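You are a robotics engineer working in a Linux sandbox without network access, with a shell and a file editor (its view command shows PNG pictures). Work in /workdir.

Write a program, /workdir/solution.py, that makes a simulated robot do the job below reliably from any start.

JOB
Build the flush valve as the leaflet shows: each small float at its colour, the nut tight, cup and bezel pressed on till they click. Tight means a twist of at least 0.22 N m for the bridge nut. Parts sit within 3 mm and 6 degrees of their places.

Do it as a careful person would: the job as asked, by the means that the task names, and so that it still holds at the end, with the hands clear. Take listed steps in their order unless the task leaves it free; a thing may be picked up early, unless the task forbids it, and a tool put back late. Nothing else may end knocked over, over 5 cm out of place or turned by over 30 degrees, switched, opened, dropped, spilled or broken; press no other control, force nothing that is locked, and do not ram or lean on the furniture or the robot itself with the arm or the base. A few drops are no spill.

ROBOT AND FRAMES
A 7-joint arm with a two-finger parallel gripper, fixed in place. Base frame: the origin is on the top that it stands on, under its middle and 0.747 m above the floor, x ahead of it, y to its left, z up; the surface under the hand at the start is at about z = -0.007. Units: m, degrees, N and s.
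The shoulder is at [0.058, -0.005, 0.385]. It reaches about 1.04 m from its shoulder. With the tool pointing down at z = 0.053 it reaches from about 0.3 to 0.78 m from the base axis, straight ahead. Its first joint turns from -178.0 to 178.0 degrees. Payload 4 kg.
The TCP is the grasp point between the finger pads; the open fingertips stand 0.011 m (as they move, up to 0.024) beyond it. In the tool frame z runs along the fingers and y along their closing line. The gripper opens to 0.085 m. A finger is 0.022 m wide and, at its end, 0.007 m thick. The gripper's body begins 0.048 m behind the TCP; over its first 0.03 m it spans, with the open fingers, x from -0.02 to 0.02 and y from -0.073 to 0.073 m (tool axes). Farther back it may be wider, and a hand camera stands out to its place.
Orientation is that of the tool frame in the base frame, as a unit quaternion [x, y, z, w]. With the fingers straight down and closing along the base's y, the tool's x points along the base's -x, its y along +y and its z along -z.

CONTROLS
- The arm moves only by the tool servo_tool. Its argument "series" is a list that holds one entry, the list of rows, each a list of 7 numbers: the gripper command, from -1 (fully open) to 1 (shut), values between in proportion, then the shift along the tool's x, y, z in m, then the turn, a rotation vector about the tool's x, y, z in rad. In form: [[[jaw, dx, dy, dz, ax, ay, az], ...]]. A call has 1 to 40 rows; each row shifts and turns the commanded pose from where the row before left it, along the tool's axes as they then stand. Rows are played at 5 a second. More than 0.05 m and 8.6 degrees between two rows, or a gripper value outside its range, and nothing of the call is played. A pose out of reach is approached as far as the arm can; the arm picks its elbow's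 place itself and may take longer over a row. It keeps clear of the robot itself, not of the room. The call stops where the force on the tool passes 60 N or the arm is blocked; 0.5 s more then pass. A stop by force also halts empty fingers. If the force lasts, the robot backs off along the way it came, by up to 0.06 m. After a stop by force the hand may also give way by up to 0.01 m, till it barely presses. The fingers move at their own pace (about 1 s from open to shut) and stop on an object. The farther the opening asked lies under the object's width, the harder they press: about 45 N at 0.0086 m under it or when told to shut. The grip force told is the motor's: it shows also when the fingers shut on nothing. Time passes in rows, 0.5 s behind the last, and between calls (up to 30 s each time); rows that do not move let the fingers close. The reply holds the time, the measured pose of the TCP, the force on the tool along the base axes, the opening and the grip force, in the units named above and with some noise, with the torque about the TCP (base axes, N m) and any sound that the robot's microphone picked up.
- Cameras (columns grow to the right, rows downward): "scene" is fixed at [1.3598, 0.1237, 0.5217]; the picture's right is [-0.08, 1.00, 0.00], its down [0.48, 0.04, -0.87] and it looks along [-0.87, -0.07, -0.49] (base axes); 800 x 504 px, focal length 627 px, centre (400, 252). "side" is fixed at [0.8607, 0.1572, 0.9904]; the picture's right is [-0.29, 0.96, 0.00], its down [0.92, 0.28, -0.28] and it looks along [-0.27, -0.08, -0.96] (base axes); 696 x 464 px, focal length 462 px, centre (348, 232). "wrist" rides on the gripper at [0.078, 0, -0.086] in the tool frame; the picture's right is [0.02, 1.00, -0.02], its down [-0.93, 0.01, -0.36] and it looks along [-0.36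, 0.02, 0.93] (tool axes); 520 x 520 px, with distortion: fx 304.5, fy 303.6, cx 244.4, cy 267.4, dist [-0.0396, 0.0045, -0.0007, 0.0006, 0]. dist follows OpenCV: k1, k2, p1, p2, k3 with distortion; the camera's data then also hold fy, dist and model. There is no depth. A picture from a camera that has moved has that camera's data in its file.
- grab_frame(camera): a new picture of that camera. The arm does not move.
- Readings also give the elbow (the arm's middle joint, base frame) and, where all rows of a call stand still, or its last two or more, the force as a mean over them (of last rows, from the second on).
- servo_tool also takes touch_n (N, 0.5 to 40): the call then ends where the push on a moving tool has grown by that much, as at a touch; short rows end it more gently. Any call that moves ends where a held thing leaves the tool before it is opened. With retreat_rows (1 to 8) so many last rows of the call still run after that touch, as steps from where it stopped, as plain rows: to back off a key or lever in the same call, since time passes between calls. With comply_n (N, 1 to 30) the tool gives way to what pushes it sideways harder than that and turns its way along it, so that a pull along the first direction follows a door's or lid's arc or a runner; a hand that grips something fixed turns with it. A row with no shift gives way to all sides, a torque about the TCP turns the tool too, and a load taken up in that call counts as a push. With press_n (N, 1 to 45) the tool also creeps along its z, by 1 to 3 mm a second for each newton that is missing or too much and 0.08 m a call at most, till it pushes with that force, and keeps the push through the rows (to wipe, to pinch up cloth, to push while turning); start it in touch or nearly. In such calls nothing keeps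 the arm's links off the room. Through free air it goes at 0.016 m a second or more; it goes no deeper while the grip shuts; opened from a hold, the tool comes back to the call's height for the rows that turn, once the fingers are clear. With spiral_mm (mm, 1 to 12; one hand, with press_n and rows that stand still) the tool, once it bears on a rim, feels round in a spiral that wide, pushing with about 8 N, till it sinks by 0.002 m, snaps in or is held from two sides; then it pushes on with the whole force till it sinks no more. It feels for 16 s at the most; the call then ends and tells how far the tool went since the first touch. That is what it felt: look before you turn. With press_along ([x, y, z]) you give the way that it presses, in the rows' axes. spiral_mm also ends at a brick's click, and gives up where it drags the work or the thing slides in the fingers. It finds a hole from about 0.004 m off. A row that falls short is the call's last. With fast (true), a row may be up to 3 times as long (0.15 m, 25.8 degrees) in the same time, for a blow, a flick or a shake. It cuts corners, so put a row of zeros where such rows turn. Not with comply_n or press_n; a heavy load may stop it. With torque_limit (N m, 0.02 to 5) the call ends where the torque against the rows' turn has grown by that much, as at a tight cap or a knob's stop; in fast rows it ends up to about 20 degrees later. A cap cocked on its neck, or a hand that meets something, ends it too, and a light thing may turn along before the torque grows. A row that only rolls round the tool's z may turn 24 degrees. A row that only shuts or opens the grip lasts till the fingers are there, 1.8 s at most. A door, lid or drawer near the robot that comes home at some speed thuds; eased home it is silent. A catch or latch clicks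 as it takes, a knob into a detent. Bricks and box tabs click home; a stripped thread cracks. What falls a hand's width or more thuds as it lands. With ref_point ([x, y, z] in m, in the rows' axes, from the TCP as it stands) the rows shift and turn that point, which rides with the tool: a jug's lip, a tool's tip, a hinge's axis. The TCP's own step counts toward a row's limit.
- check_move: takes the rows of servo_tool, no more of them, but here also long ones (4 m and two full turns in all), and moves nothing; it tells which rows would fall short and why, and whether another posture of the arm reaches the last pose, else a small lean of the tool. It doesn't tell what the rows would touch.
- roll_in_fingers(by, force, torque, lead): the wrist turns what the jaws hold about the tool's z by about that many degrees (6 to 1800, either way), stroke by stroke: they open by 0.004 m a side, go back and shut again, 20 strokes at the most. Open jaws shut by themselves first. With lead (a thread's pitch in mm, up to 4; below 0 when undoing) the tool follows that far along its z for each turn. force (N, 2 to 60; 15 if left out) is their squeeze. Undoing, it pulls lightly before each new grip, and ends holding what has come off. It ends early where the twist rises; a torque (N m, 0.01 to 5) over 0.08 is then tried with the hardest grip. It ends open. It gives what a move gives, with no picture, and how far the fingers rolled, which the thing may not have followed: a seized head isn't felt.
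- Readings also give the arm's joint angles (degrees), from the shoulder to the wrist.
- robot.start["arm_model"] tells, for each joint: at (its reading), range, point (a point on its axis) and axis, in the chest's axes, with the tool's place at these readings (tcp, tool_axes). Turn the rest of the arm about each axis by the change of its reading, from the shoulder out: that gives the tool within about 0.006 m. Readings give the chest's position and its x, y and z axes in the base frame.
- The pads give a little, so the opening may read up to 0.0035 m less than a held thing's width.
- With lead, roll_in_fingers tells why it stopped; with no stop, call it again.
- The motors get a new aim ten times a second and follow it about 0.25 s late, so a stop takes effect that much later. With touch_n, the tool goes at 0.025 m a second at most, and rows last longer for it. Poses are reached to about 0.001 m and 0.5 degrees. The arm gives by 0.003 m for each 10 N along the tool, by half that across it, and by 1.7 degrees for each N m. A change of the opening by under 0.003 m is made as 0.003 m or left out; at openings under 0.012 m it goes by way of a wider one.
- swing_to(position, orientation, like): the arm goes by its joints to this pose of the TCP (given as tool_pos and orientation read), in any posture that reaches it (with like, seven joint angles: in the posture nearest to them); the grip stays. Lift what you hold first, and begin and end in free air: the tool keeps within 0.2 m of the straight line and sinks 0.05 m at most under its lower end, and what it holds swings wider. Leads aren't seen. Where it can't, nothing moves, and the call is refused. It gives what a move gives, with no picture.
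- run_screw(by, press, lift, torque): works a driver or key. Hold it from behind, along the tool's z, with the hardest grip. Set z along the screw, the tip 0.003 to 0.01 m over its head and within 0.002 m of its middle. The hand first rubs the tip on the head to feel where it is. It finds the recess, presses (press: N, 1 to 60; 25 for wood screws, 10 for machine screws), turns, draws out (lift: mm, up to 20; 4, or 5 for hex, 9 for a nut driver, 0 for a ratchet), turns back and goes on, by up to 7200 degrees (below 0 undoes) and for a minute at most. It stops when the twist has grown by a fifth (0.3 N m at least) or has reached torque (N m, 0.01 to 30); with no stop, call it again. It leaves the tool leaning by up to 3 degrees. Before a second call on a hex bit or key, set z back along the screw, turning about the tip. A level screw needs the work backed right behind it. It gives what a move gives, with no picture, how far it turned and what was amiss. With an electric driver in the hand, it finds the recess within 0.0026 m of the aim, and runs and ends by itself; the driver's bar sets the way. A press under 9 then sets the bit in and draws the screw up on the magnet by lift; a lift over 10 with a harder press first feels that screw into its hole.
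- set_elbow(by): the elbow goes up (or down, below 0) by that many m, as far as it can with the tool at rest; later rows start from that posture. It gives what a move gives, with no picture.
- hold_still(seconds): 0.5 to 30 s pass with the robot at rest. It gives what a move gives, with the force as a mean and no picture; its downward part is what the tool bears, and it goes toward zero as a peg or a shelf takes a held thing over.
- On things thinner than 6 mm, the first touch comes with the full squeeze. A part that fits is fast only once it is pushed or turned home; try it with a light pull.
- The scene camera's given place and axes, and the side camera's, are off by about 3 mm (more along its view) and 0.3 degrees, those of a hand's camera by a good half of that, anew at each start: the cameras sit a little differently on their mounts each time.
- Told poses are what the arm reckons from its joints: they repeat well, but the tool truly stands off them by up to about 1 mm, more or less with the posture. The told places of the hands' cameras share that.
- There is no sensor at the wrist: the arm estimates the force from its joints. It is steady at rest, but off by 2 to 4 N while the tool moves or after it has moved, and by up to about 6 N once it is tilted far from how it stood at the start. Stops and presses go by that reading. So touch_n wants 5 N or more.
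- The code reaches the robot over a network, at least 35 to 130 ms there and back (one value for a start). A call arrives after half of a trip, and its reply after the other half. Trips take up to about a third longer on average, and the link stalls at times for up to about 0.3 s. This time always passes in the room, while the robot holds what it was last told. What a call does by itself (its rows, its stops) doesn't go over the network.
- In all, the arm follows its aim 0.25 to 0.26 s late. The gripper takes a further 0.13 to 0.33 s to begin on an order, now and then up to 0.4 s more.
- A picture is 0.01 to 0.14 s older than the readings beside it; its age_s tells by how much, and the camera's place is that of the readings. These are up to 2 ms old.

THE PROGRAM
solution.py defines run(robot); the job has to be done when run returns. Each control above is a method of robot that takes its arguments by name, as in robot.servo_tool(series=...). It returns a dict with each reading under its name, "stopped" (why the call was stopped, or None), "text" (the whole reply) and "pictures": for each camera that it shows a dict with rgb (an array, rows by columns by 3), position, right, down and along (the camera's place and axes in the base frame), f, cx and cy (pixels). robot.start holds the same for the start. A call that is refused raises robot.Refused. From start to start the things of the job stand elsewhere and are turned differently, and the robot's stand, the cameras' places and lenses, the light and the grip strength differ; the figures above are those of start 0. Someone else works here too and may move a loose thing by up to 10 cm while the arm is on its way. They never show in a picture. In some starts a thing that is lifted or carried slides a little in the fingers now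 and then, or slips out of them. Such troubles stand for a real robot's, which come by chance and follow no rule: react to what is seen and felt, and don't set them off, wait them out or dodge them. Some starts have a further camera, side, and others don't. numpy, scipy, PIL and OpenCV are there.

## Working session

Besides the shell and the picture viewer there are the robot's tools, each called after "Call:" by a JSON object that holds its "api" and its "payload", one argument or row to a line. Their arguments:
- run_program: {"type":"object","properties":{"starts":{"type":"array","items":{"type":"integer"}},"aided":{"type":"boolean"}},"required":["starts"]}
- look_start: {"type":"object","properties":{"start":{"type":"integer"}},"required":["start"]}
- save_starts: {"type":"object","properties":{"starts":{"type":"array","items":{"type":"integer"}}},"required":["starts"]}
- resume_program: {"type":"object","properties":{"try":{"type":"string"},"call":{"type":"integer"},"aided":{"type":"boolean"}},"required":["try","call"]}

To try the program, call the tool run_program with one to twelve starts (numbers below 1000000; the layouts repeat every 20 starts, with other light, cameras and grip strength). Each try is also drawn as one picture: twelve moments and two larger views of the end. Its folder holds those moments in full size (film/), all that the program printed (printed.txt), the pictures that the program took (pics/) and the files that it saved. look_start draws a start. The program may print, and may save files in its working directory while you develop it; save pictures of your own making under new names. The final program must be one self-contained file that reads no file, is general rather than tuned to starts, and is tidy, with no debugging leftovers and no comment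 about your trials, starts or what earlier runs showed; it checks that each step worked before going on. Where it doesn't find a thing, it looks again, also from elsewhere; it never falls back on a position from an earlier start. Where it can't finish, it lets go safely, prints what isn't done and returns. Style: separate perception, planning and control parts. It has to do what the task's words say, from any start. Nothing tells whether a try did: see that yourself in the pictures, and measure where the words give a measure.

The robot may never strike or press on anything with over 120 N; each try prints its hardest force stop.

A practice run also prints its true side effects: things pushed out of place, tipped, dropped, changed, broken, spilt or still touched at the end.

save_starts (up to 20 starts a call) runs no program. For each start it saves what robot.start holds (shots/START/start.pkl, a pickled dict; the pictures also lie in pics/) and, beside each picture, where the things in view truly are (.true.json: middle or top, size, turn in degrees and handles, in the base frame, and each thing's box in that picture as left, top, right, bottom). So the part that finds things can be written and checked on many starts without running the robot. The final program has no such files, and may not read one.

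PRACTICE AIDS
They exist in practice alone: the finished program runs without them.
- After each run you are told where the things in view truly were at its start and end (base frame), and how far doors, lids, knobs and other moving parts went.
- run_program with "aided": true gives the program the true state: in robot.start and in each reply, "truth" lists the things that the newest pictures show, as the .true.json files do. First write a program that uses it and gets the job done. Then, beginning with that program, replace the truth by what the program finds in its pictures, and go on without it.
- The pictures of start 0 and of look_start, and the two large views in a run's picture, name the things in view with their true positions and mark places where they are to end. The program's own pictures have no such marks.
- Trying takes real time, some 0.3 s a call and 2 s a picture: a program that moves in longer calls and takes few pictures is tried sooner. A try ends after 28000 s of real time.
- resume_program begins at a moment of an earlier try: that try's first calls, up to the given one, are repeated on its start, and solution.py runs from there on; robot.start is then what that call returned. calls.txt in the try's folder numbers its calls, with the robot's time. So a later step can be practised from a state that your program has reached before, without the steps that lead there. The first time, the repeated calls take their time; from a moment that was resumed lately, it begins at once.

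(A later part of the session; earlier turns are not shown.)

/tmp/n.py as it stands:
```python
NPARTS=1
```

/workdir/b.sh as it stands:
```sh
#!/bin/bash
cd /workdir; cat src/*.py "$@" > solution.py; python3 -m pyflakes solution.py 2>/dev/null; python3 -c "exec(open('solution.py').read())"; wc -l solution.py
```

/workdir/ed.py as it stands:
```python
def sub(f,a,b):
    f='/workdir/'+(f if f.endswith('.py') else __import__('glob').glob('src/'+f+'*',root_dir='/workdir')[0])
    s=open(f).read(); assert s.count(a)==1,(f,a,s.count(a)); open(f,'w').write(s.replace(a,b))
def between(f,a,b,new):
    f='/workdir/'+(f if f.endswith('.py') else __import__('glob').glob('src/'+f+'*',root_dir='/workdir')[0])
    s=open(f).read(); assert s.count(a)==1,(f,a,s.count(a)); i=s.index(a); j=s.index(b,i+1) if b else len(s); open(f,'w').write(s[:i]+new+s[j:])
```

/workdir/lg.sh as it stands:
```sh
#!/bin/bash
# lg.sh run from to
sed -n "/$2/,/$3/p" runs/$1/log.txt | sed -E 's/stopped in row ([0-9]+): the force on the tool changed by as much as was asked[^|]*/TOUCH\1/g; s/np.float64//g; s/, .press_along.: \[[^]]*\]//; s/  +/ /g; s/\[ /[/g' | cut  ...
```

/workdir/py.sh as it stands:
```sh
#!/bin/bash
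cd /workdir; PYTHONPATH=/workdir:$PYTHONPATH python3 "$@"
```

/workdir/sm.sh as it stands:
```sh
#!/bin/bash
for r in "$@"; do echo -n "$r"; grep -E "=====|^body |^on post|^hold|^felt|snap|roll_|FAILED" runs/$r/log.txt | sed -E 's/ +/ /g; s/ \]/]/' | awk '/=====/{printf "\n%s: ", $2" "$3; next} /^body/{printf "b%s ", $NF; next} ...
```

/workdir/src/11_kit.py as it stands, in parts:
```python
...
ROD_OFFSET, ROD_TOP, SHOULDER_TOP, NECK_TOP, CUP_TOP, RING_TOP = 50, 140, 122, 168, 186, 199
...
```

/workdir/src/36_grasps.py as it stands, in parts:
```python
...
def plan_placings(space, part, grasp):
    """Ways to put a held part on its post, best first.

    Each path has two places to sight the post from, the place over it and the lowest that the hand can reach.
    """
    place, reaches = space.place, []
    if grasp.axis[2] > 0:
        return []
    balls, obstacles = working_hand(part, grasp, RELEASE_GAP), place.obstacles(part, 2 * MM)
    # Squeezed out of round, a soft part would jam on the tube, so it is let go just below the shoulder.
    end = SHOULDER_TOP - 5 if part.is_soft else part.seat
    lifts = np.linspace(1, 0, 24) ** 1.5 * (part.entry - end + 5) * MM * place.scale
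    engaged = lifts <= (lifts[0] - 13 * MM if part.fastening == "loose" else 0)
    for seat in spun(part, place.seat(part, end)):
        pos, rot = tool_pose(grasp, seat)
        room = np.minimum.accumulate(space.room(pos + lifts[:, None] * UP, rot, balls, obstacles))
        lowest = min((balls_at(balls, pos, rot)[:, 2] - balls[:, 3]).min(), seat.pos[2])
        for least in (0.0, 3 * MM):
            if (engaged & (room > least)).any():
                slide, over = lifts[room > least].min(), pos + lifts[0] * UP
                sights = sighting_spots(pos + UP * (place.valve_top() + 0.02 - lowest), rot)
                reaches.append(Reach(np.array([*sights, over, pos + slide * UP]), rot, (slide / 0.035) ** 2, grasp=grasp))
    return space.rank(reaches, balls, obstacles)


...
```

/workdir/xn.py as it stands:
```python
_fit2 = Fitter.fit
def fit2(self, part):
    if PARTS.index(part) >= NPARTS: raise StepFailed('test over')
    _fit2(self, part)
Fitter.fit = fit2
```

Call:
{"api": "run_program", "payload": {
  "starts": [36,38,39,40],
  "aided": true
}}

```text
start 36: the program ran to its end; ended at 895 s after 472 calls; force stops 0; side effects: none; picture: runs/028_start36/film.png
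truly, at the start (base frame, m): flush valve body middle [0.519, 0.375, 0.081], turned -129.0 degrees; valve seal middle [0.506, 0.059, 0.004], turned 84.0 degrees; valve piston middle [0.494, 0.141, 0.011], turned 118.0 degrees; main float middle [0.415, 0.667, 0.018], turned -93.0 degrees; long float stop middle [0.417, 0.169, 0.021], turned 135.0 degrees; half flush float middle [0.32, 0.073, 0.012], turned -87.0 degrees; short float stop middle [0.468, 0.185, 0.008], turned -120.0 degrees; full flush float middle [0.33, 0.188, 0.012], turned 108.0 degrees; valve bridge middle [0.363, 0.596, 0.002], turned -83.0 degrees; ring button middle [0.49, 0.553, 0.011], turned 131.0 degrees; centre button middle [0.561, 0.616, 0.015], turned -128.0 degrees; bridge nut middle [0.444, 0.586, 0.005], turned -84.0 degrees; button cup middle [0.418, 0.077, 0.013], turned -121.0 degrees; button bezel middle [0.494, 0.684, 0.005], turned -4.0 degrees; flush valve leaflet middle [0.16, 0.424, 0.126], turned 94.0 degrees; float tray middle [0.429, 0.115, -0.001], turned 84.0 degrees
truly, at the end (base frame, m): flush valve body middle [0.519, 0.375, 0.081], turned -129.0 degrees; valve seal middle [0.519, 0.375, 0.034], turned 169.0 degrees; valve piston middle [0.519, 0.374, 0.054], turned -143.0 degrees; main float middle [0.519, 0.375, 0.089], turned -117.0 degrees; long float stop middle [0.552, 0.415, 0.051], turned 109.0 degrees; half flush float middle [0.551, 0.416, 0.09], turned -175.0 degrees; short float stop middle [0.487, 0.334, 0.037], turned 36.0 degrees; full flush float middle [0.487, 0.334, 0.063], turned 9.0 degrees; valve bridge middle [0.52, 0.375, 0.126], turned -129.0 degrees; ring button middle [0.519, 0.375, 0.187], turned 77.0 degrees; centre button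 middle [0.518, 0.374, 0.192], turned -158.0 degrees; bridge nut middle [0.519, 0.375, 0.138], turned 164.0 degrees; button cup middle [0.519, 0.375, 0.173], turned -25.0 degrees; button bezel middle [0.519, 0.375, 0.184], turned -57.0 degrees; flush valve leaflet middle [0.16, 0.424, 0.126], turned 94.0 degrees
DRAG 242
valve bridge: it is no longer where it was #245; trying again
The flush valve is built.

start 38: the simulator could not run this start; take another

start 39: the program ran to its end; ended at 992 s after 506 calls; force stops 0; side effects: none; picture: runs/028_start39/film.png
truly, at the start (base frame, m): flush valve body middle [0.389, 0.286, 0.071], turned 9.0 degrees; valve seal middle [0.503, 0.026, 0.002], turned 98.0 degrees; valve piston middle [0.464, 0.112, 0.009], turned 10.0 degrees; main float middle [0.441, 0.642, 0.015], turned -103.0 degrees; long float stop middle [0.364, 0.087, 0.018], turned -158.0 degrees; half flush float middle [0.319, 0.117, 0.009], turned -79.0 degrees; short float stop middle [0.428, 0.146, 0.006], turned -109.0 degrees; full flush float middle [0.317, 0.017, 0.009], turned -86.0 degrees; valve bridge middle [0.365, 0.63, 0.001], turned -106.0 degrees; ring button middle [0.485, 0.519, 0.009], turned -152.0 degrees; centre button middle [0.519, 0.546, 0.012], turned -47.0 degrees; bridge nut middle [0.402, 0.527, 0.003], turned -141.0 degrees; button cup middle [0.408, 0.004, 0.01], turned -118.0 degrees; button bezel middle [0.521, 0.626, 0.003], turned 85.0 degrees; float tray middle [0.415, 0.063, -0.002], turned 98.0 degrees; yellow t-shirt middle [0.266, -0.164, 0.024], its own corners (two of the hem, then the upper outer ends) [[0.264, -0.084, -0.006], [0.271, -0.157, -0.006], [0.166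, -0.209, -0.007], [0.345, -0.111, -0.007]], the middle of its top edge [0.241, -0.246, -0.003], 20% lying open
truly, at the end (base frame, m): flush valve body middle [0.389, 0.286, 0.071], turned 7.0 degrees; valve seal middle [0.389, 0.286, 0.028], turned 147.0 degrees; valve piston middle [0.389, 0.286, 0.047], turned 38.0 degrees; main float middle [0.39, 0.286, 0.077], turned -159.0 degrees; long float stop middle [0.343, 0.28, 0.044], turned -166.0 degrees; half flush float middle [0.342, 0.28, 0.078], turned -91.0 degrees; short float stop middle [0.436, 0.292, 0.032], turned -53.0 degrees; full flush float middle [0.436, 0.292, 0.054], turned -94.0 degrees; valve bridge middle [0.389, 0.286, 0.111], turned -173.0 degrees; ring button middle [0.389, 0.285, 0.165], turned -98.0 degrees; centre button middle [0.389, 0.285, 0.169], turned -101.0 degrees; bridge nut middle [0.389, 0.286, 0.121], turned -35.0 degrees; button cup middle [0.389, 0.286, 0.152], turned -96.0 degrees; button bezel middle [0.389, 0.286, 0.162], turned 110.0 degrees
valve seal: it is stuck on its post #74; trying again
PUSH 92
The flush valve is built.

start 40: the program ran to its end; ended at 911 s after 472 calls; force stops 0; side effects: none; picture: runs/028_start40/film.png
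truly, at the start (base frame, m): flush valve body middle [0.599, 0.032, 0.074], turned -130.0 degrees; valve seal middle [0.857, -0.123, 0.003], turned 142.0 degrees; valve piston middle [0.277, 0.209, 0.009], turned -69.0 degrees; main float middle [0.789, -0.04, 0.016], turned 149.0 degrees; long float stop middle [0.426, 0.266, 0.019], turned 138.0 degrees; half flush float middle [0.659, -0.186, 0.01], turned -45.0 degrees; short float stop middle [0.721, -0.121, 0.006], turned 167.0 degrees; full flush float middle [0.736, -0.255, 0.01], turned 147.0 degrees; valve bridge middle [0.276, 0.108, 0.001], turned -37.0 degrees; ring button middle [0.413, 0.193, 0.009], turned 120.0 degrees; centre button middle [0.722, -0.16, 0.013], turned -21.0 degrees; bridge nut middle [0.358, 0.118, 0.003], turned -59.0 degrees; button cup middle [0.789, -0.177, 0.011], turned 69.0 degrees; button bezel middle [0.339, 0.291, 0.004], turned -25.0 degrees; flush valve leaflet middle [0.408, -0.29, 0.125], turned 145.0 degrees; float tray middle [0.76, -0.167, -0.002], turned 142.0 degrees
truly, at the end (base frame, m): flush valve body middle [0.599, 0.032, 0.074], turned -130.0 degrees; valve seal middle [0.599, 0.033, 0.03], turned 172.0 degrees; valve piston middle [0.6, 0.032, 0.049], turned 176.0 degrees; main float middle [0.6, 0.032, 0.081], turned -177.0 degrees; long float stop middle [0.631, 0.069, 0.046], turned -22.0 degrees; half flush float middle [0.631, 0.069, 0.082], turned 50.0 degrees; short float stop middle [0.568, -0.005, 0.033], turned -83.0 degrees; full flush float middle [0.567, -0.005, 0.056], turned -148.0 degrees; valve bridge middle [0.599, 0.032, 0.115], turned 50.0 degrees; ring button middle [0.599, 0.032, 0.172], turned 64.0 degrees; centre button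 middle [0.599, 0.032, 0.176], turned 25.0 degrees; bridge nut middle [0.599, 0.032, 0.126], turned -61.0 degrees; button cup middle [0.599, 0.032, 0.158], turned 60.0 degrees; button bezel middle [0.599, 0.032, 0.169], turned -20.0 degrees; flush valve leaflet middle [0.408, -0.29, 0.125], turned 145.0 degrees
main float: it is no longer where it was #92; trying again
main float: it is no longer where it was #95; trying again
The flush valve is built.
```

```bash
cd /workdir; ./sm.sh 028_start36 028_start39 028_start40; ls runs/028_start38
```

```text
028_start36b.67 b.64 
valve seal: h.42/.54 h.54/.54SLID b.81 h.50/.54 b.87 b.82 [T 172.7] h.54/.54 b.81 [T 164.6] [T 118.7] b.88 b.87 P.72(-.65] .1) 
valve piston: h.73/.81 h.85/.81 b.86 h.71/.81 b.88 b.87 [T 173.] h.69/.81 b.86 [T 165.4] [T 76.2] b.89 b.86 P.57(-3.71] 3.9) 
main float: h.87/.93 h.93/.93 b.80 h.87/.93 b.91 b.83 [T 172.5] h.92/.93 b.82 [T 164.6] [T 70.6] b.84 b.81 P.86(-.53] .2) 
short float: h.67/.81 h.81/.81 b.91 h.91/.81 b.84 b.86 [T 144.9] h.78/.81 b.84 [T 137.1] [T 32.6] b.88 b.86 P.65(2.07] 2.7) 
long float: h.84/.85 h.78/.85 b.76 h.78/.85 b.87 b.81 [T 144.2] h.79/.85 b.81 [T 137.3] [T 64.5] b.89 b.83 P.84(-.24] .0) 
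full flush: h.75/.75 h.93/.75 b.88 h.75/.75 b.85 b.87 [T 145.2] h.78/.75 b.86 [T 137.1] [F 52.3] b.84 b.83 P.89(-.55] .0) 
half flush: h.73/.75 h.80/.75 b.89 h.87/.75 b.85 b.86 [T 144.7] h.67/.75 b.85 [T 136.6] [T 106.9] b.80 b.79 P.83(-1.01] .1) 
valve bridge: FAIL h.93/1.00 h.86/1.00 b.79 h.89/1.00 b.84 b.79 [T 172.9] h.90/1.00 b.81 [T 166.1] [T 121.3] b.73 b.69 P.90(-1.19] .2) 
bridge nut: h.83/.82 h.74/.82 b.59 h.79/.82 b.71 b.66 [T 173.5] h.74/.82 b.70 [T 166.3] [T 135.5] b.79 b.77 P.86(4.34] .1) b.82 ROLL ROLL b.82 b.76 P.85(-.51] .1) 
button cup: h.72/.73 h.70/.73 b.76 h.73/.73 b.83 b.81 [T 173.2] h.78/.73 b.79 [T 165.3] [T 156.7] b.81 b.83 P.81(-.16] .2) b.78 SNAP press_n=25 b.84 b.74 P.72(-.91] .4) 
ring button: h.70/.64 h.66/.64 b.76 h.69/.64 b.83 b.78 [T 190.4] h.73/.64 b.73 [T 183.5] [T 174.9] b.79 b.79 P.74(-1.62] .2) 
centre button: h.69/.59 h.82/.59 b.83 h.79/.59 b.89 b.87 [T 204.3] h.71/.59 b.80 [T 196.6] [T 183.7] b.85 b.78 P.98(-1.75] .0) 
button bezel: h.80/.74 h.76/.74SLID b.82 h.71/.74 b.85 b.81 [T 191.1] h.71/.74 b.81 [T 183.7] [T 175.7] b.84 b.86 P.79(-.47] .2) b.83 SNAP press_n=25 b.75 b.73 P.67(-1.51] .1) 
028_start39b.67 b.77 
valve seal: h.52/.53 h.48/.53 b.90 h.43/.53 b.77 b.82 [T 172.9] h.41/.53 b.82 [T 164.1] [T 120.4] b.73 b.73 P.57(75.62] 1.6) b.72 P.50(77.82] .6) b.74 b.75 b.77 P.69(73.46] 11.3) b.72 P.62(74.15] 11.3) FAIL b.74 P.66(74.68] 11.5) b.73 P.65(74.53] 11.4) b.76 b.81 b.85 P.66(-.3] .1) 
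valve piston: h.79/.69 h.79/.69 b.86 h.82/.69 b.82 b.83 [T 174.] h.81/.69 b.82 [T 166.3] [T 82.8] b.80 b.81 P.67(-.19] .1) 
main float: h.93/.94 h.84/.94 b.73 h.92/.94 b.77 b.75 [T 173.] h.91/.94 b.78 [T 164.8] [T 83.6] b.79 b.78 P.64(-.34] .3) 
short float: h.80/.89 h.73/.89 b.82 h.76/.89 b.85 b.81 [T 145.2] h.84/.89 b.81 [T 137.2] [T 104.5] b.84 b.80 P.80(-.03] .0) 
long float: h.83/.82 h.73/.82 b.78 h.64/.82 b.85 b.82 [T 144.1] h.67/.82 b.79 [T 135.9] [T 84.] b.83 b.78 P.78(-.42] .1) 
full flush: h.84/.87 h.81/.87 b.85 h.78/.87 b.76 b.73 [T 145.3] h.76/.87 b.73 [T 137.6] [T 50.9] b.78 b.73 P.97(-.86] .5) 
half flush: h.70/.69 h.90/.69 b.86 h.86/.69 b.77 b.81 [T 146.] h.80/.69 b.78 [T 138.3] [T 118.1] b.81 b.81 P.96(-.68] .2) 
valve bridge: h.97/1.00 h.99/1.00 b.85 h.95/1.00 b.79 b.80 [T 173.9] h.94/1.00 b.82 [T 166.] [T 121.4] b.76 b.77 P.92(-.94] .2) 
bridge nut: h.94/.87 h.88/.87 b.73 h.88/.87 b.80 b.73 [T 174.3] h.82/.87 b.74 [T 165.4] [F 137.4] b.82 b.78 P.77(5.] .1) b.86 ROLL ROLL b.79 b.73 P.75(-.32] .1) 
button cup: h.88/.90 h.88/.90 b.74 h.83/.90 b.65 b.66 [T 173.3] h.81/.90 b.69 [T 164.7] [F 157.5] b.73 b.70 P.81(.04] .4) b.84 SNAP press_n=25 b.81 b.79 P.78(-1.04] .2) 
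ring button: h.65/.76 h.74/.76 b.67 h.74/.76 b.69 b.63 [T 190.4] h.73/.76 b.68 [T 182.] [T 175.7] b.78 b.70 P.82(-1.32] .1) 
centre button: h.74/.81SLID h.83/.81 b.88 h.70/.81 b.79 b.80 [T 203.3] h.90/.81SLID b.79 [T 195.8] [T 182.1] b.77 b.82 P.95(-1.92] .1) 
button bezel: h.56/.87 h.67/.87 b.65 h.55/.87 b.66 b.71 [T 192.1] h.77/.87SLID b.69 [T 182.9] [T 176.6] b.80 b.71 P.74(-.39] .2) b.85 SNAP press_n=25 b.85 b.81 P.77(-1.35] .2) 
028_start40b.80 b.78 
valve seal: h.54/.56SLID h.40/.56 b.79 h.45/.56 b.89 b.82 [T 173.4] h.44/.56 b.83 [T 165.2] [T 119.] b.90 b.85 P.62(-.8] .0) 
valve piston: h.77/.77 h.72/.77 b.83 h.74/.77 b.89 b.83 [T 173.3] h.72/.77 b.84 [T 164.8] [T 72.1] b.85 b.83 P.58(5.73] 2.2) b.78 P.66(-.14] .2) 
main float: FAIL FAIL h.92/.82 h.90/.82 b.82 h.89/.82 b.88 b.85 [T 171.8] h.87/.82 b.85 [T 163.4] [F 70.9] b.90 b.85 P.84(-.44] .2) 
short float: h.68/.85 h.76/.85 b.84 h.74/.85 b.85 b.85 [T 145.7] h.65/.85SLID b.86 [T 137.9] [F 32.] b.85 b.83 P.59(.13] .0) 
long float: h.93/.91 h.93/.91 b.86 h.97/.91 b.71 b.79 [T 144.8] h.95/.91 b.79 [T 137.] [T 31.3] b.73 b.79 P.83(.08] .0) 
full flush: h.82/.76 h.86/.76 b.85 h.82/.76 b.87 b.83 [T 144.4] h.85/.76 b.83 [T 137.] [F 52.2] b.82 b.81 P.86(-.56] .2) 
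half flush: h.92/.82 h.96/.82 b.85 h.96/.82 b.87 b.84 [T 144.8] h.87/.82 b.81 [T 136.9] [F 77.6] b.88 b.80 P.92(-.89] .1) 
valve bridge: h.83/.84 h.80/.84 b.78 h.79/.84 b.77 b.75 [T 174.6] h.94/.84 b.75 [T 166.3] [T 121.6] b.77 b.74 P.83(-.93] .0) 
bridge nut: h.72/.77 h.86/.77 b.79 h.85/.77 b.79 b.80 [T 173.] h.84/.77 b.83 [T 165.7] [T 136.8] b.86 b.84 P.80(5.14] .1) b.81 ROLL ROLL b.76 b.76 P.80(-.64] .1) 
button cup: h.80/.79 h.79/.79 b.77 h.76/.79 b.74 b.76 [T 172.4] h.78/.79 b.78 [T 163.9] [T 156.6] b.70 b.70 P.74(.1] .2) b.91 SNAP press_n=35 b.78 b.78 P.74(-.52] .3) 
ring button: h.78/.78SLID h.76/.78 b.69 h.76/.78 b.72 b.70 [T 190.2] h.79/.78 b.65 [T 182.2] [T 175.] b.72 b.72 P.74(-1.09] .1) 
centre button: h.72/.70 h.83/.70 b.70 h.82/.70 b.74 b.77 [T 203.2] h.59/.70 b.71 [T 196.2] [T 182.8] b.70 b.70 P.99(-2.] .1) 
button bezel: h.87/.79 h.70/.79 b.71 h.75/.79 b.55 b.62 [T 190.1] h.79/.79 b.66 [T 182.2] [T 175.9] b.75 b.78 P.78(-.57] .3) b.85 SNAP press_n=25 b.83 b.83 P.72(-1.66] .2) 
calls.txt
film
film.png
log.txt
pics
pics.pkl
printed.txt
solution.py
start.pkl
```

```bash
cd /workdir && cat runs/028_start38/printed.txt | tail -5; tail -12 runs/028_start38/log.txt | cut -c1-200; tail -3 runs/028_start38/calls.txt | cut -c1-300; ls -la runs/028_start38 runs/028_start38/film | head -30; free -m; df -h /workdir | tail -1
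```

```text
PUSH 65
The flush valve is built.
  #473 servo press_n=25 p [507.2  56.7 190.2] e [-0.1  0.4 -1.2] F [-8.1 -1.1 27.4] Mz -0.14 w 39.6/8  snap
  #474 servo  p [506.7  56.6 197.9] e [0. 0. 0.] F [ 0.6  1.3 -2.6] Mz -0.1 w 41.8/0 stopped in row 2: the held thing left the tool; the commanded pose is now the measured one 
  #475 servo  p [506.5  56.  234.6] e [-0.8 -0.3  0.2] F [ 1.1  0.3 -1.8] Mz -0.2 w 41.8/0  
  #476 servo  p [506.5  56.  234.4] e [-0.8 -0.3 -0. ] F [ 1.3  0.3 -1.8] Mz -0.2 w 85.0/0  
  #477 servo  p [456.2  96.1 234.3] e [-1.1 -0.2 -0.1] F [ 1.3 -0.1 -2.1] Mz -0.1 w 85.0/0  
  #478 picture withdraw button bezel t=927
  #479 servo  p [457.2  16.  234.3] e [-0.1 -0.3 -0.1] F [ 0.9  1.1 -3.4] Mz -0.06 w 85.0/0  
  #480 picture withdraw button bezel t=928
body 1 [ 1.51  0.55 -0.01] [-0.19  0.   -0.   -0.  ] sup 0.77
body 2 [1.7  0.83 0.  ] [ 0.03 -0.   -0.    0.  ] sup 0.78
on post button bezel [-0.37  0.06 -1.88] lean 0.3 sup 0.77 TRUE d[-0.9 -0.3 -1.6] tilt 0
  #481 servo  p [548.6  20.4 400.4] e [0. 0. 0.] F [-2.3 -0.5 -2.8] Mz -0.1 w 85.0/0  
479 928.5 s servo_tool
480 928.6 s grab_frame
481 932.2 s servo_tool
runs/028_start38:
total 117744
drwxr-xr-x  4 agent agent      4096 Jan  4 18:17 .
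drwxr-xr-x 60 agent agent      4096 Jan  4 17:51 ..
-rw-r--r--  1 agent agent     10925 Jan  1  1970 calls.txt
drwxr-xr-x  2 agent agent      4096 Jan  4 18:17 film
-rw-r--r--  1 agent agent   1643445 Jan  1  1970 film.png
-rw-r--r--  1 agent agent     55084 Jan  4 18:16 log.txt
drwxr-xr-x  2 agent agent     12288 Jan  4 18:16 pics
-rw-r--r--  1 agent agent 115706851 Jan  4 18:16 pics.pkl
-rw-r--r--  1 agent agent        34 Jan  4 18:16 printed.txt
-rw-r--r--  1 agent agent    109157 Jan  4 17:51 solution.py
-rw-r--r--  1 agent agent   2994761 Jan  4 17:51 start.pkl

runs/028_start38/film:
total 3936
drwxr-xr-x 2 agent agent   4096 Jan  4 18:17 .
drwxr-xr-x 4 agent agent   4096 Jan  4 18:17 ..
-rw-r--r-- 1 agent agent 357186 Jan  1  1970 00_0s.png
-rw-r--r-- 1 agent agent 331821 Jan  1  1970 01_30s.png
-rw-r--r-- 1 agent agent 330826 Jan  1  1970 02_93s.png
-rw-r--r-- 1 agent agent 331440 Jan  1  1970 03_119s.png
-rw-r--r-- 1 agent agent 328047 Jan  1  1970 04_159s.png
-rw-r--r-- 1 agent agent 330053 Jan  1  1970 05_204s.png
-rw-r--r-- 1 agent agent 328556 Jan  1  1970 06_290s.png
-rw-r--r-- 1 agent agent 327558 Jan  1  1970 07_369s.png
-rw-r--r-- 1 agent agent 325648 Jan  1  1970 08_461s.png
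-rw-r--r-- 1 agent agent 325520 Jan  1  1970 09_569s.png
-rw-r--r-- 1 agent agent 326882 Jan  1  1970 10_808s.png
-rw-r--r-- 1 agent agent 353151 Jan  1  1970 11_932s.png
               total        used        free      shared  buff/cache   available
Mem:            3984         336        3621          13         259        3647
Swap:              0           0           0
/dev/vda        252G  6.3G   75G   8% /
```

```bash
cd /workdir && ls -la runs/028*/pics.pkl; ls runs/028_start38/pics | head -8; ls runs/027_start7/pics | head -8; ./sm.sh 028_start38; ./lg.sh 028_start39 "#4[0-9] picture insert" "#95 " 130 | grep -v "^body"
```

```text
-rw-r--r-- 1 agent agent 113254770 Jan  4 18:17 runs/028_start36/pics.pkl
-rw-r--r-- 1 agent agent 115706851 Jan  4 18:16 runs/028_start38/pics.pkl
-rw-r--r-- 1 agent agent 125511816 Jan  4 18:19 runs/028_start39/pics.pkl
-rw-r--r-- 1 agent agent 115696375 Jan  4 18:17 runs/028_start40/pics.pkl
000_scene.json
000_scene.png
000_side.json
000_side.png
000_wrist.json
000_wrist.png
004_wrist.json
004_wrist.png
056_wrist.json
056_wrist.png
058_wrist.json
058_wrist.png
061_wrist.json
061_wrist.png
063_wrist.json
063_wrist.png
028_start38b.79 b.81 
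valve seal: h.52/.60 h.50/.60 b.82 h.52/.60 b.84 b.82 [T 174.1] h.54/.60 b.83 [T 165.] [T 121.8] b.84 b.76 P.70(76.13] 15.2) b.74 P.42(74.47] 9.0) b.71 b.88 b.80 P.70(-.34] .1) 
valve piston: h.68/.84 h.74/.84 b.85 h.70/.84 b.88 b.85 [T 173.3] h.69/.84 b.84 [T 164.3] [T 70.2] b.86 b.83 P.62(-.37] .0) 
main float: h.70/.77 h.91/.77 b.83 h.89/.77 b.82 b.79 [T 172.9] h.92/.77 b.79 [T 164.3] [F 70.9] b.86 b.85 P.78(.28] .1) 
short float: h.61/.72 h.77/.72 b.86 h.63/.72 b.85 b.85 [T 145.5] h.69/.72 b.83 [T 137.3] [F 31.6] b.86 b.83 P.74(.13] .1) 
long float: h.76/.82 h.86/.82 b.86 h.89/.82 b.81 b.85 [T 145.4] h.76/.82 b.85 [T 136.4] [F 31.3] b.78 b.83 P.75(-.48] .1) 
full flush: h.70/.76 h.90/.76 b.85 h.83/.76 b.81 b.82 [T 145.4] h.90/.76 b.81 [T 136.3] [F 51.8] b.85 b.82 P.94(.27] .2) 
half flush: h.82/.85 h.81/.85 b.82 h.73/.85 b.76 b.79 [T 145.5] h.82/.85 b.80 [T 136.9] [T 77.6] b.75 b.81 P.90(-1.] .3) 
valve bridge: h.99/1.00 h.92/1.00 b.80 h.89/1.00 b.75 b.76 [T 173.5] h.93/1.00 b.70 [T 165.4] [T 121.5] b.72 b.70 P.90(-.58] .1) 
bridge nut: h.76/.80 h.67/.80 b.79 h.69/.80 b.73 b.77 [T 173.9] h.60/.80 b.75 [T 164.6] [F 136.2] b.76 b.75 P.82(4.03] .1) b.74 ROLL ROLL b.80 b.79 P.84(-.2] .1) 
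button cup: h.72/.76 h.71/.76 b.85 h.72/.76 b.77 b.81 [T 173.5] h.68/.76 b.80 [T 164.8] [F 156.9] b.76 b.76 P.84(.83] .1) b.69 SNAP press_n=25 b.75 b.72 P.79(-.88] .3) 
ring button: h.73/.78 h.86/.78 b.86 h.68/.78 b.83 b.69 [T 190.9] h.68/.78 b.75 [T 183.3] [T 173.4] b.80 b.69 P.70(-.77] .1) 
centre button: h.73/.70 h.63/.70 b.60 h.81/.70 b.81 b.60 [T 204.2] h.72/.70 b.67 [T 195.8] [T 184.6] b.85 b.72 P.91(-1.17] .0) 
button bezel: h.80/.86 h.69/.86SLID b.65 h.65/.86 b.86 b.72 [T 191.] h.57/.86 b.73 [T 182.6] [T 175.3] b.88 b.77 P.74(.07] .1) b.78 SNAP press_n=25 b.77 b.78 P.77(-1.88] .3) 
 #45 picture insert valve seal t=118
hold True sup 0.41/0.53 TRUE d[-1.2 0.5 -0.4] tilt 1
 #46 servo p [389.2 283.2 181.8] e [0.8 0. -0.9] F [1.7 -0.4 0.5] Mz 0.23 w 31.3/4 
 #47 servo p [388.3 283.2 181.8] e [0.9 -0. -0.9] F [0.5 1.5 1.4] Mz 0.19 w 31.3/3 
 #48 servo touch_n=6 p [388.9 283.4 177.6] e [1.5 0.2 -0.6] F [0.1 1. 1.5] Mz 0.16 w 31.3/3 
felt True part at [0.7 0. 164.1]
 #49 servo touch_n=7 p [388.7 282.4 136.9] e [0. 0. 0.] F [0.1 0.8 1.4] Mz 0.12 w 30.7/3 
felt True part at [0.4 -1. 120.4]
 #50 servo p [388.7 282.3 136.9] e [0. -0.1 0. ] F [-0.2 0.4 1.7] Mz 0.12 w 42.0/0 
 #51 servo p [389.4 282.4 200.1] e [0.7 0. -0. ] F [-0.1 0.4 -2.1] Mz 0.02 w 42.0/0 
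 #52 servo p [388.9 282.3 199.9] e [0.2 -0.1 -0.2] F [0.2 0.1 -1.7] Mz -0.07 w 85.3/0 
 #53 servo p [357.7 226.6 200.2] e [0.4 0. 0.1] F [1.5 1.2 0.8] Mz 0.11 w 85.3/0 
 #54 picture withdraw valve seal t=135
 #55 servo p [436.2 239.4 200.2] e [-0.1 -0.1 0.1] F [-1.4 0.6 -1. ] Mz -0.08 w 85.3/0 
 #56 picture withdraw valve seal t=137
on post valve seal [-0.04 0.45 75.62] lean 1.6 sup 0.57 TRUE d[-0.6 0.6 73.5] tilt 13
 #57 servo p [391. 298.8 215.7] e [0.5 0.5 -0.1] F [1. 0.1 0.4] Mz -0.16 w 85.3/0 
travel n=84 cost 0.3 tilt 0 gap 0 q [9. 44. -54. 101. 42. 57. 26.]
 #58 picture view_post valve seal t=140
 #59 servo p [369.5 266.1 216.2] e [0. 0.2 0.4] F [0.3 -0.2 0.7] Mz -0.24 w 85.3/0 
travel n=83 cost 1.0 tilt 0 gap 0 q [33. 28. -11. 110. 7. 42. -108.]
 #60 picture view_post valve seal t=146
on post valve seal [-0.24 -0.05 77.82] lean 0.6 sup 0.50 TRUE d[-0.5 0.5 73.5] tilt 13
 #61 servo p [390.3 285.8 199.9] e [0.8 0.3 -0.2] F [0. -0.7 1. ] Mz 0.09 w 85.3/0 
travel n=61 cost 1.8 tilt 0 gap 0 q [25. 35. -22. 104. 18. 44. -73.]
 #62 picture approach valve seal t=151
 #63 servo p [390.2 285.8 199.9] e [0.7 0.3 -0.2] F [0. -0.7 1. ] Mz 0.1 w 28.7/0 
 #64 servo touch_n=8 p [390.1 286.6 129.3] e [0. 0. 0.] F [0.5 0. 2.9] Mz 0.03 w 28.7/0 stopped in row 38: TOUCH; the commanded po
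 #65 servo p [389.9 285.6 200.2] e [-0.2 -1. 0.1] F [-0.8 0.1 -0.2] Mz -0.05 w 28.7/0 
 #66 servo p [389.8 285.6 200. ] e [-0.3 -1. -0.1] F [-0.7 0.1 -0.2] Mz -0.05 w 85.3/0 
 #67 servo p [351.6 336.9 200.2] e [-0.6 -1.3 0.1] F [0.8 -1.5 1.5] Mz -0.16 w 85.3/0 
 #68 picture withdraw valve seal t=167
 #69 servo p [330.9 260.1 200.4] e [-0.6 -0.8 0.3] F [0.3 0.1 -0.2] Mz -0.21 w 85.3/0 
 #70 picture withdraw valve seal t=168
on post valve seal [0.35 0.52 73.46] lean 11.3 sup 0.69 TRUE d[1.2 -0.1 72.5] tilt 15
 #71 servo p [390. 297.8 216.2] e [0.3 -1.2 0.4] F [-1.1 -0.3 0.4] Mz -0.07 w 85.3/0 
travel n=84 cost 0.5 tilt 0 gap 0 q [8. 44. -54. 102. 42. 57. 26.]
 #72 picture view_post valve seal t=174
 #73 servo p [368.7 266.1 216.7] e [-0.1 -0.4 0.9] F [-1.3 0.1 -0.3] Mz -0.2 w 85.3/0 
travel n=83 cost 1.0 tilt 0 gap 0 q [33. 28. -11. 110. 8. 43. -108.]
 #74 picture view_post valve seal t=180
on post valve seal [0.32 0.42 74.15] lean 11.3 sup 0.62 TRUE d[1.1 -0. 72.5] tilt 15
FAILED it is stuck on its post
 #75 servo p [389. 297.8 216.7] e [-0.5 -1.1 0.9] F [-1.4 -0.9 0.4] Mz -0.2 w 85.3/0 
travel n=84 cost 0.6 tilt 0 gap 0 q [8. 44. -54. 102. 42. 57. 25.]
 #76 picture view_post valve seal t=189
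 #77 servo p [368.6 265.8 216.7] e [-0.6 -0.7 0.9] F [-0.3 -0.3 -0.7] Mz -0.09 w 85.3/0 
travel n=83 cost 1.0 tilt 0 gap 0 q [33. 28. -11. 110. 7. 43. -108.]
 #78 picture view_post valve seal t=195
on post valve seal [0.41 0.47 74.68] lean 11.5 sup 0.66 TRUE d[0.8 0.1 72.5] tilt 15
 #79 servo p [390.1 298.1 216.2] e [0. -0.6 0.4] F [-2. -1.7 0.9] Mz -0.06 w 85.3/0 
travel n=84 cost 0.6 tilt 0 gap 0 q [8. 44. -54. 102. 42. 57. 25.]
 #80 picture view_post valve seal t=202
 #81 servo p [368.7 265.6 216.4] e [-0.6 -0.8 0.6] F [0.6 -0.2 -0.8] Mz -0.06 w 85.3/0 
travel n=83 cost 1.0 tilt 0 gap 0 q [33. 28. -11. 110. 8. 43. -108.]
 #82 picture view_post valve seal t=208
on post valve seal [0.39 0.46 74.53] lean 11.4 sup 0.65 TRUE d[0.8 0.1 72.5] tilt 15
 #83 servo p [389.1 284.8 200.8] e [-0.1 -1.1 0.7] F [-0.5 -1.2 1. ] Mz -0.1 w 85.3/0 
travel n=61 cost 1.8 tilt 0 gap 0 q [26. 34. -23. 105. 18. 45. -73.]
 #84 picture approach valve seal t=213
 #85 servo p [389.1 284.9 200.9] e [-0.1 -1. 0.8] F [-0.4 -1.2 1. ] Mz -0.1 w 29.3/0 
 #86 servo touch_n=8 p [389. 284.6 122.8] e [0. 0. 0.] F [-0.7 -0.1 2.2] Mz 0.1 w 29.3/0 
 #87 servo p [389.4 285.2 200.8] e [0.4 0.6 0.7] F [-0.6 -0.3 -1.6] Mz -0.21 w 29.3/0 
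 #88 servo p [389.3 285.2 200.4] e [0.3 0.6 0.3] F [-0.7 -0.3 -1.6] Mz -0.21 w 85.3/0 
 #89 servo p [351.5 336.2 200.4] e [0.4 0. 0.3] F [0.4 -0.6 1. ] Mz -0.11 w 85.3/0 
 #90 picture withdraw valve seal t=228
 #91 servo p [330. 258.8 200.3] e [-0.4 -0.1 0.2] F [0.1 1.2 0.1] Mz -0.12 w 85.3/0 
 #92 picture withdraw valve seal t=230
on post valve seal [0.12 -0.38 -0.3 ] lean 0.1 sup 0.66 TRUE d[1.2 0.1 -1.5] tilt 0
===== valve piston cpu 42
 #93 servo p [460.9 112.4 111.2] e [-0.3 -0.4 1. ] F [-1.2 -1. 2.4] Mz 0.07 w 85.3/0 
travel n=513 cost 4.2 tilt 20 gap 6 q [42. 41. 20. 126. 48. 6. -106.]
 #94 servo p [460.8 112.7 111.4] e [-0.4 -0.1 1.2] F [-1.7 -0.9 2.3] Mz -0.07 w 53.1/0 
 #95 picture pick valve piston t=238
```

```bash
cd /workdir && cat > /tmp/e.py <<'EOF'
from ed import *
sub('36','''    # Squeezed out of round, a soft part would jam on the tube, so it is let go just below the shoulder.
    end = SHOULDER_TOP - 5 if''','''    # Squeezed out of round, a soft part rubs on the tube, so it is let go once it is past the shoulder.
    end = SHOULDER_TOP - 25 if''')
EOF
./py.sh /tmp/e.py; ./b.sh dbg.py xn.py /tmp/n.py; ./lg.sh 028_start40 "===== main float" "#102 " 200; ./lg.sh 028_start36 "===== valve bridge" "close_on" 200
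```

```text
2120 solution.py
===== main float cpu 39
 #88 servo p [782.9 -41.1 114.8] e [-0.6 -0.5 -0.9] F [0.9 1.4 0.8] Mz -0.02 w 85.2/0 
travel n=106 cost 1.8 tilt 30 gap 6 q [-35. 76. -63. 76. 82. 41. -26.]
 #89 servo p [782.8 -41. 114.7] e [-0.7 -0.4 -1. ] F [0.9 1.4 0.8] Mz -0.02 w 62.4/0 
 #90 picture pick main float t=197
parts seen 1 known 11 missing [] []
 #91 servo p [783. -40.8 63.7] e [-0.5 -0.2 -0.8] F [-1.3 1.1 1.2] Mz -0.15 w 62.4/0 
 #92 picture pick main float t=199
parts seen 1 known 11 missing [] [('main float', 'TRUE d[6.9 -10.7 0.2] tilt 0')]
FAILED it is no longer where it was
 #93 servo p [826.8 -103.5 115.3] e [-0.2 -0.2 -0.8] F [-1. 1.3 0.2] Mz -0.2 w 62.4/0 
travel n=64 cost 1.6 tilt 30 gap 6 q [-32. 77. -60. 64. 80. 44. -33.]
 #94 servo p [826.9 -103.6 115.7] e [-0.1 -0.3 -0.4] F [-1. 1.4 0. ] Mz -0.21 w 62.4/0 
 #95 picture pick main float t=204
parts seen 1 known 11 missing [] []
FAILED it is no longer where it was
 #96 servo p [833.9 -114.8 115.7] e [-0. -0.5 -0.7] F [0.2 1. 0.2] Mz -0.2 w 62.4/0 
travel n=60 cost 1.5 tilt 30 gap 6 q [-35. 82. -68. 57. 73. 47. -4.]
 #97 servo p [833.9 -114.8 115.9] e [-0. -0.5 -0.5] F [0.2 0.9 0.1] Mz -0.19 w 62.4/0 
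 #98 picture pick main float t=208
parts seen 2 known 11 missing [] []
 #99 servo p [833.8 -115.2 64.4] e [-0.1 -0.9 -0.7] F [0.1 -0.2 0.3] Mz 0.09 w 62.4/0 
 #100 picture pick main float t=210
parts seen 1 known 11 missing [] []
 #101 servo p [833.9 -115.2 64.8] e [0.1 -0.8 -0.3] F [0. -0.1 0.3] Mz 0.08 w 62.4/0 
 #102 servo touch_n=9 p [833.3 -114.8 36.3] e [-0.5 -0.4 0.1] F [0.4 1.7 0.4] Mz 0.05 w 62.4/0 
===== valve bridge cpu 55
 #238 servo p [359.2 593. 109.2] e [0. 0. 0.] F [0.6 2.9 0.5] Mz -0.18 w 85.1/0 
travel n=21 cost 0.4 tilt 35 gap 0 q [83. 55. 22. 96. 13. -1. -44.]
 #239 servo p [359.2 593. 109.4] e [0. 0. 0.2] F [0.8 3.1 0.6] Mz -0.19 w 0.0/26 
 #240 servo touch_n=7 p [358.1 592.5 29.9] e [0.5 0.2 -0.2] F [1.9 2.2 -0.6] Mz -0.11 w 0.0/26 
 #241 servo touch_n=7 p [367.9 607.5 30.9] e [0.3 0.2 0.8] F [1.1 1.8 3. ] Mz -0.02 w 0.0/28 
 #242 servo p [367.6 607.8 110.1] e [-0. 0.5 -0. ] F [0.3 1.2 -0.8] Mz -0.18 w 0.0/25 
 #243 servo p [372.4 610.1 104.8] e [-0.2 0.2 -0. ] F [0.5 1.1 0.1] Mz 0.11 w 0.0/26 
travel n=102 cost 5.0 tilt 10 gap 6 q [47. 68. -34. 58. 32. 54. 19.]
 #244 servo p [372.3 610.1 104.5] e [-0.3 0.2 -0.3] F [0.6 1.2 0.2] Mz 0.12 w 52.4/0 
 #245 picture pick valve bridge t=468
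parts seen 2 known 6 missing [] []
FAILED it is no longer where it was
 #246 servo p [367. 604.1 103.9] e [0.6 0.3 0.5] F [0.8 2. -0.6] Mz 0.09 w 52.4/0 
travel n=98 cost 7.4 tilt 0 gap 6 q [53. 72. -32. 45. 32. 69. 19.]
 #247 servo p [367. 604.1 103.9] e [0.6 0.3 0.5] F [0.7 2.1 -0.8] Mz 0.11 w 52.4/0 
 #248 picture pick valve bridge t=473
parts seen 3 known 6 missing [] []
 #249 servo p [366.8 604.1 37.3] e [0.4 0.3 0. ] F [0.6 0.6 -0.3] Mz 0.02 w 52.4/0 
 #250 picture pick valve bridge t=475
parts seen 1 known 6 missing [] []
 #251 servo p [366.8 604.2 37.6] e [0.4 0.8 0.3] F [0.8 0.7 -0.3] Mz 0.03 w 52.4/0 
 #252 servo touch_n=9 p [367.4 603.8 22.9] e [1. 0.4 -0.1] F [1.5 1.2 0.6] Mz -0.05 w 52.4/0 
 #253 servo p [367.2 603.9 23.3] e [0.8 0.5 0.3] F [1.8 1. 0.3] Mz 0.06 w 39.5/36 
 #254 picture close_on valve bridge t=480
```

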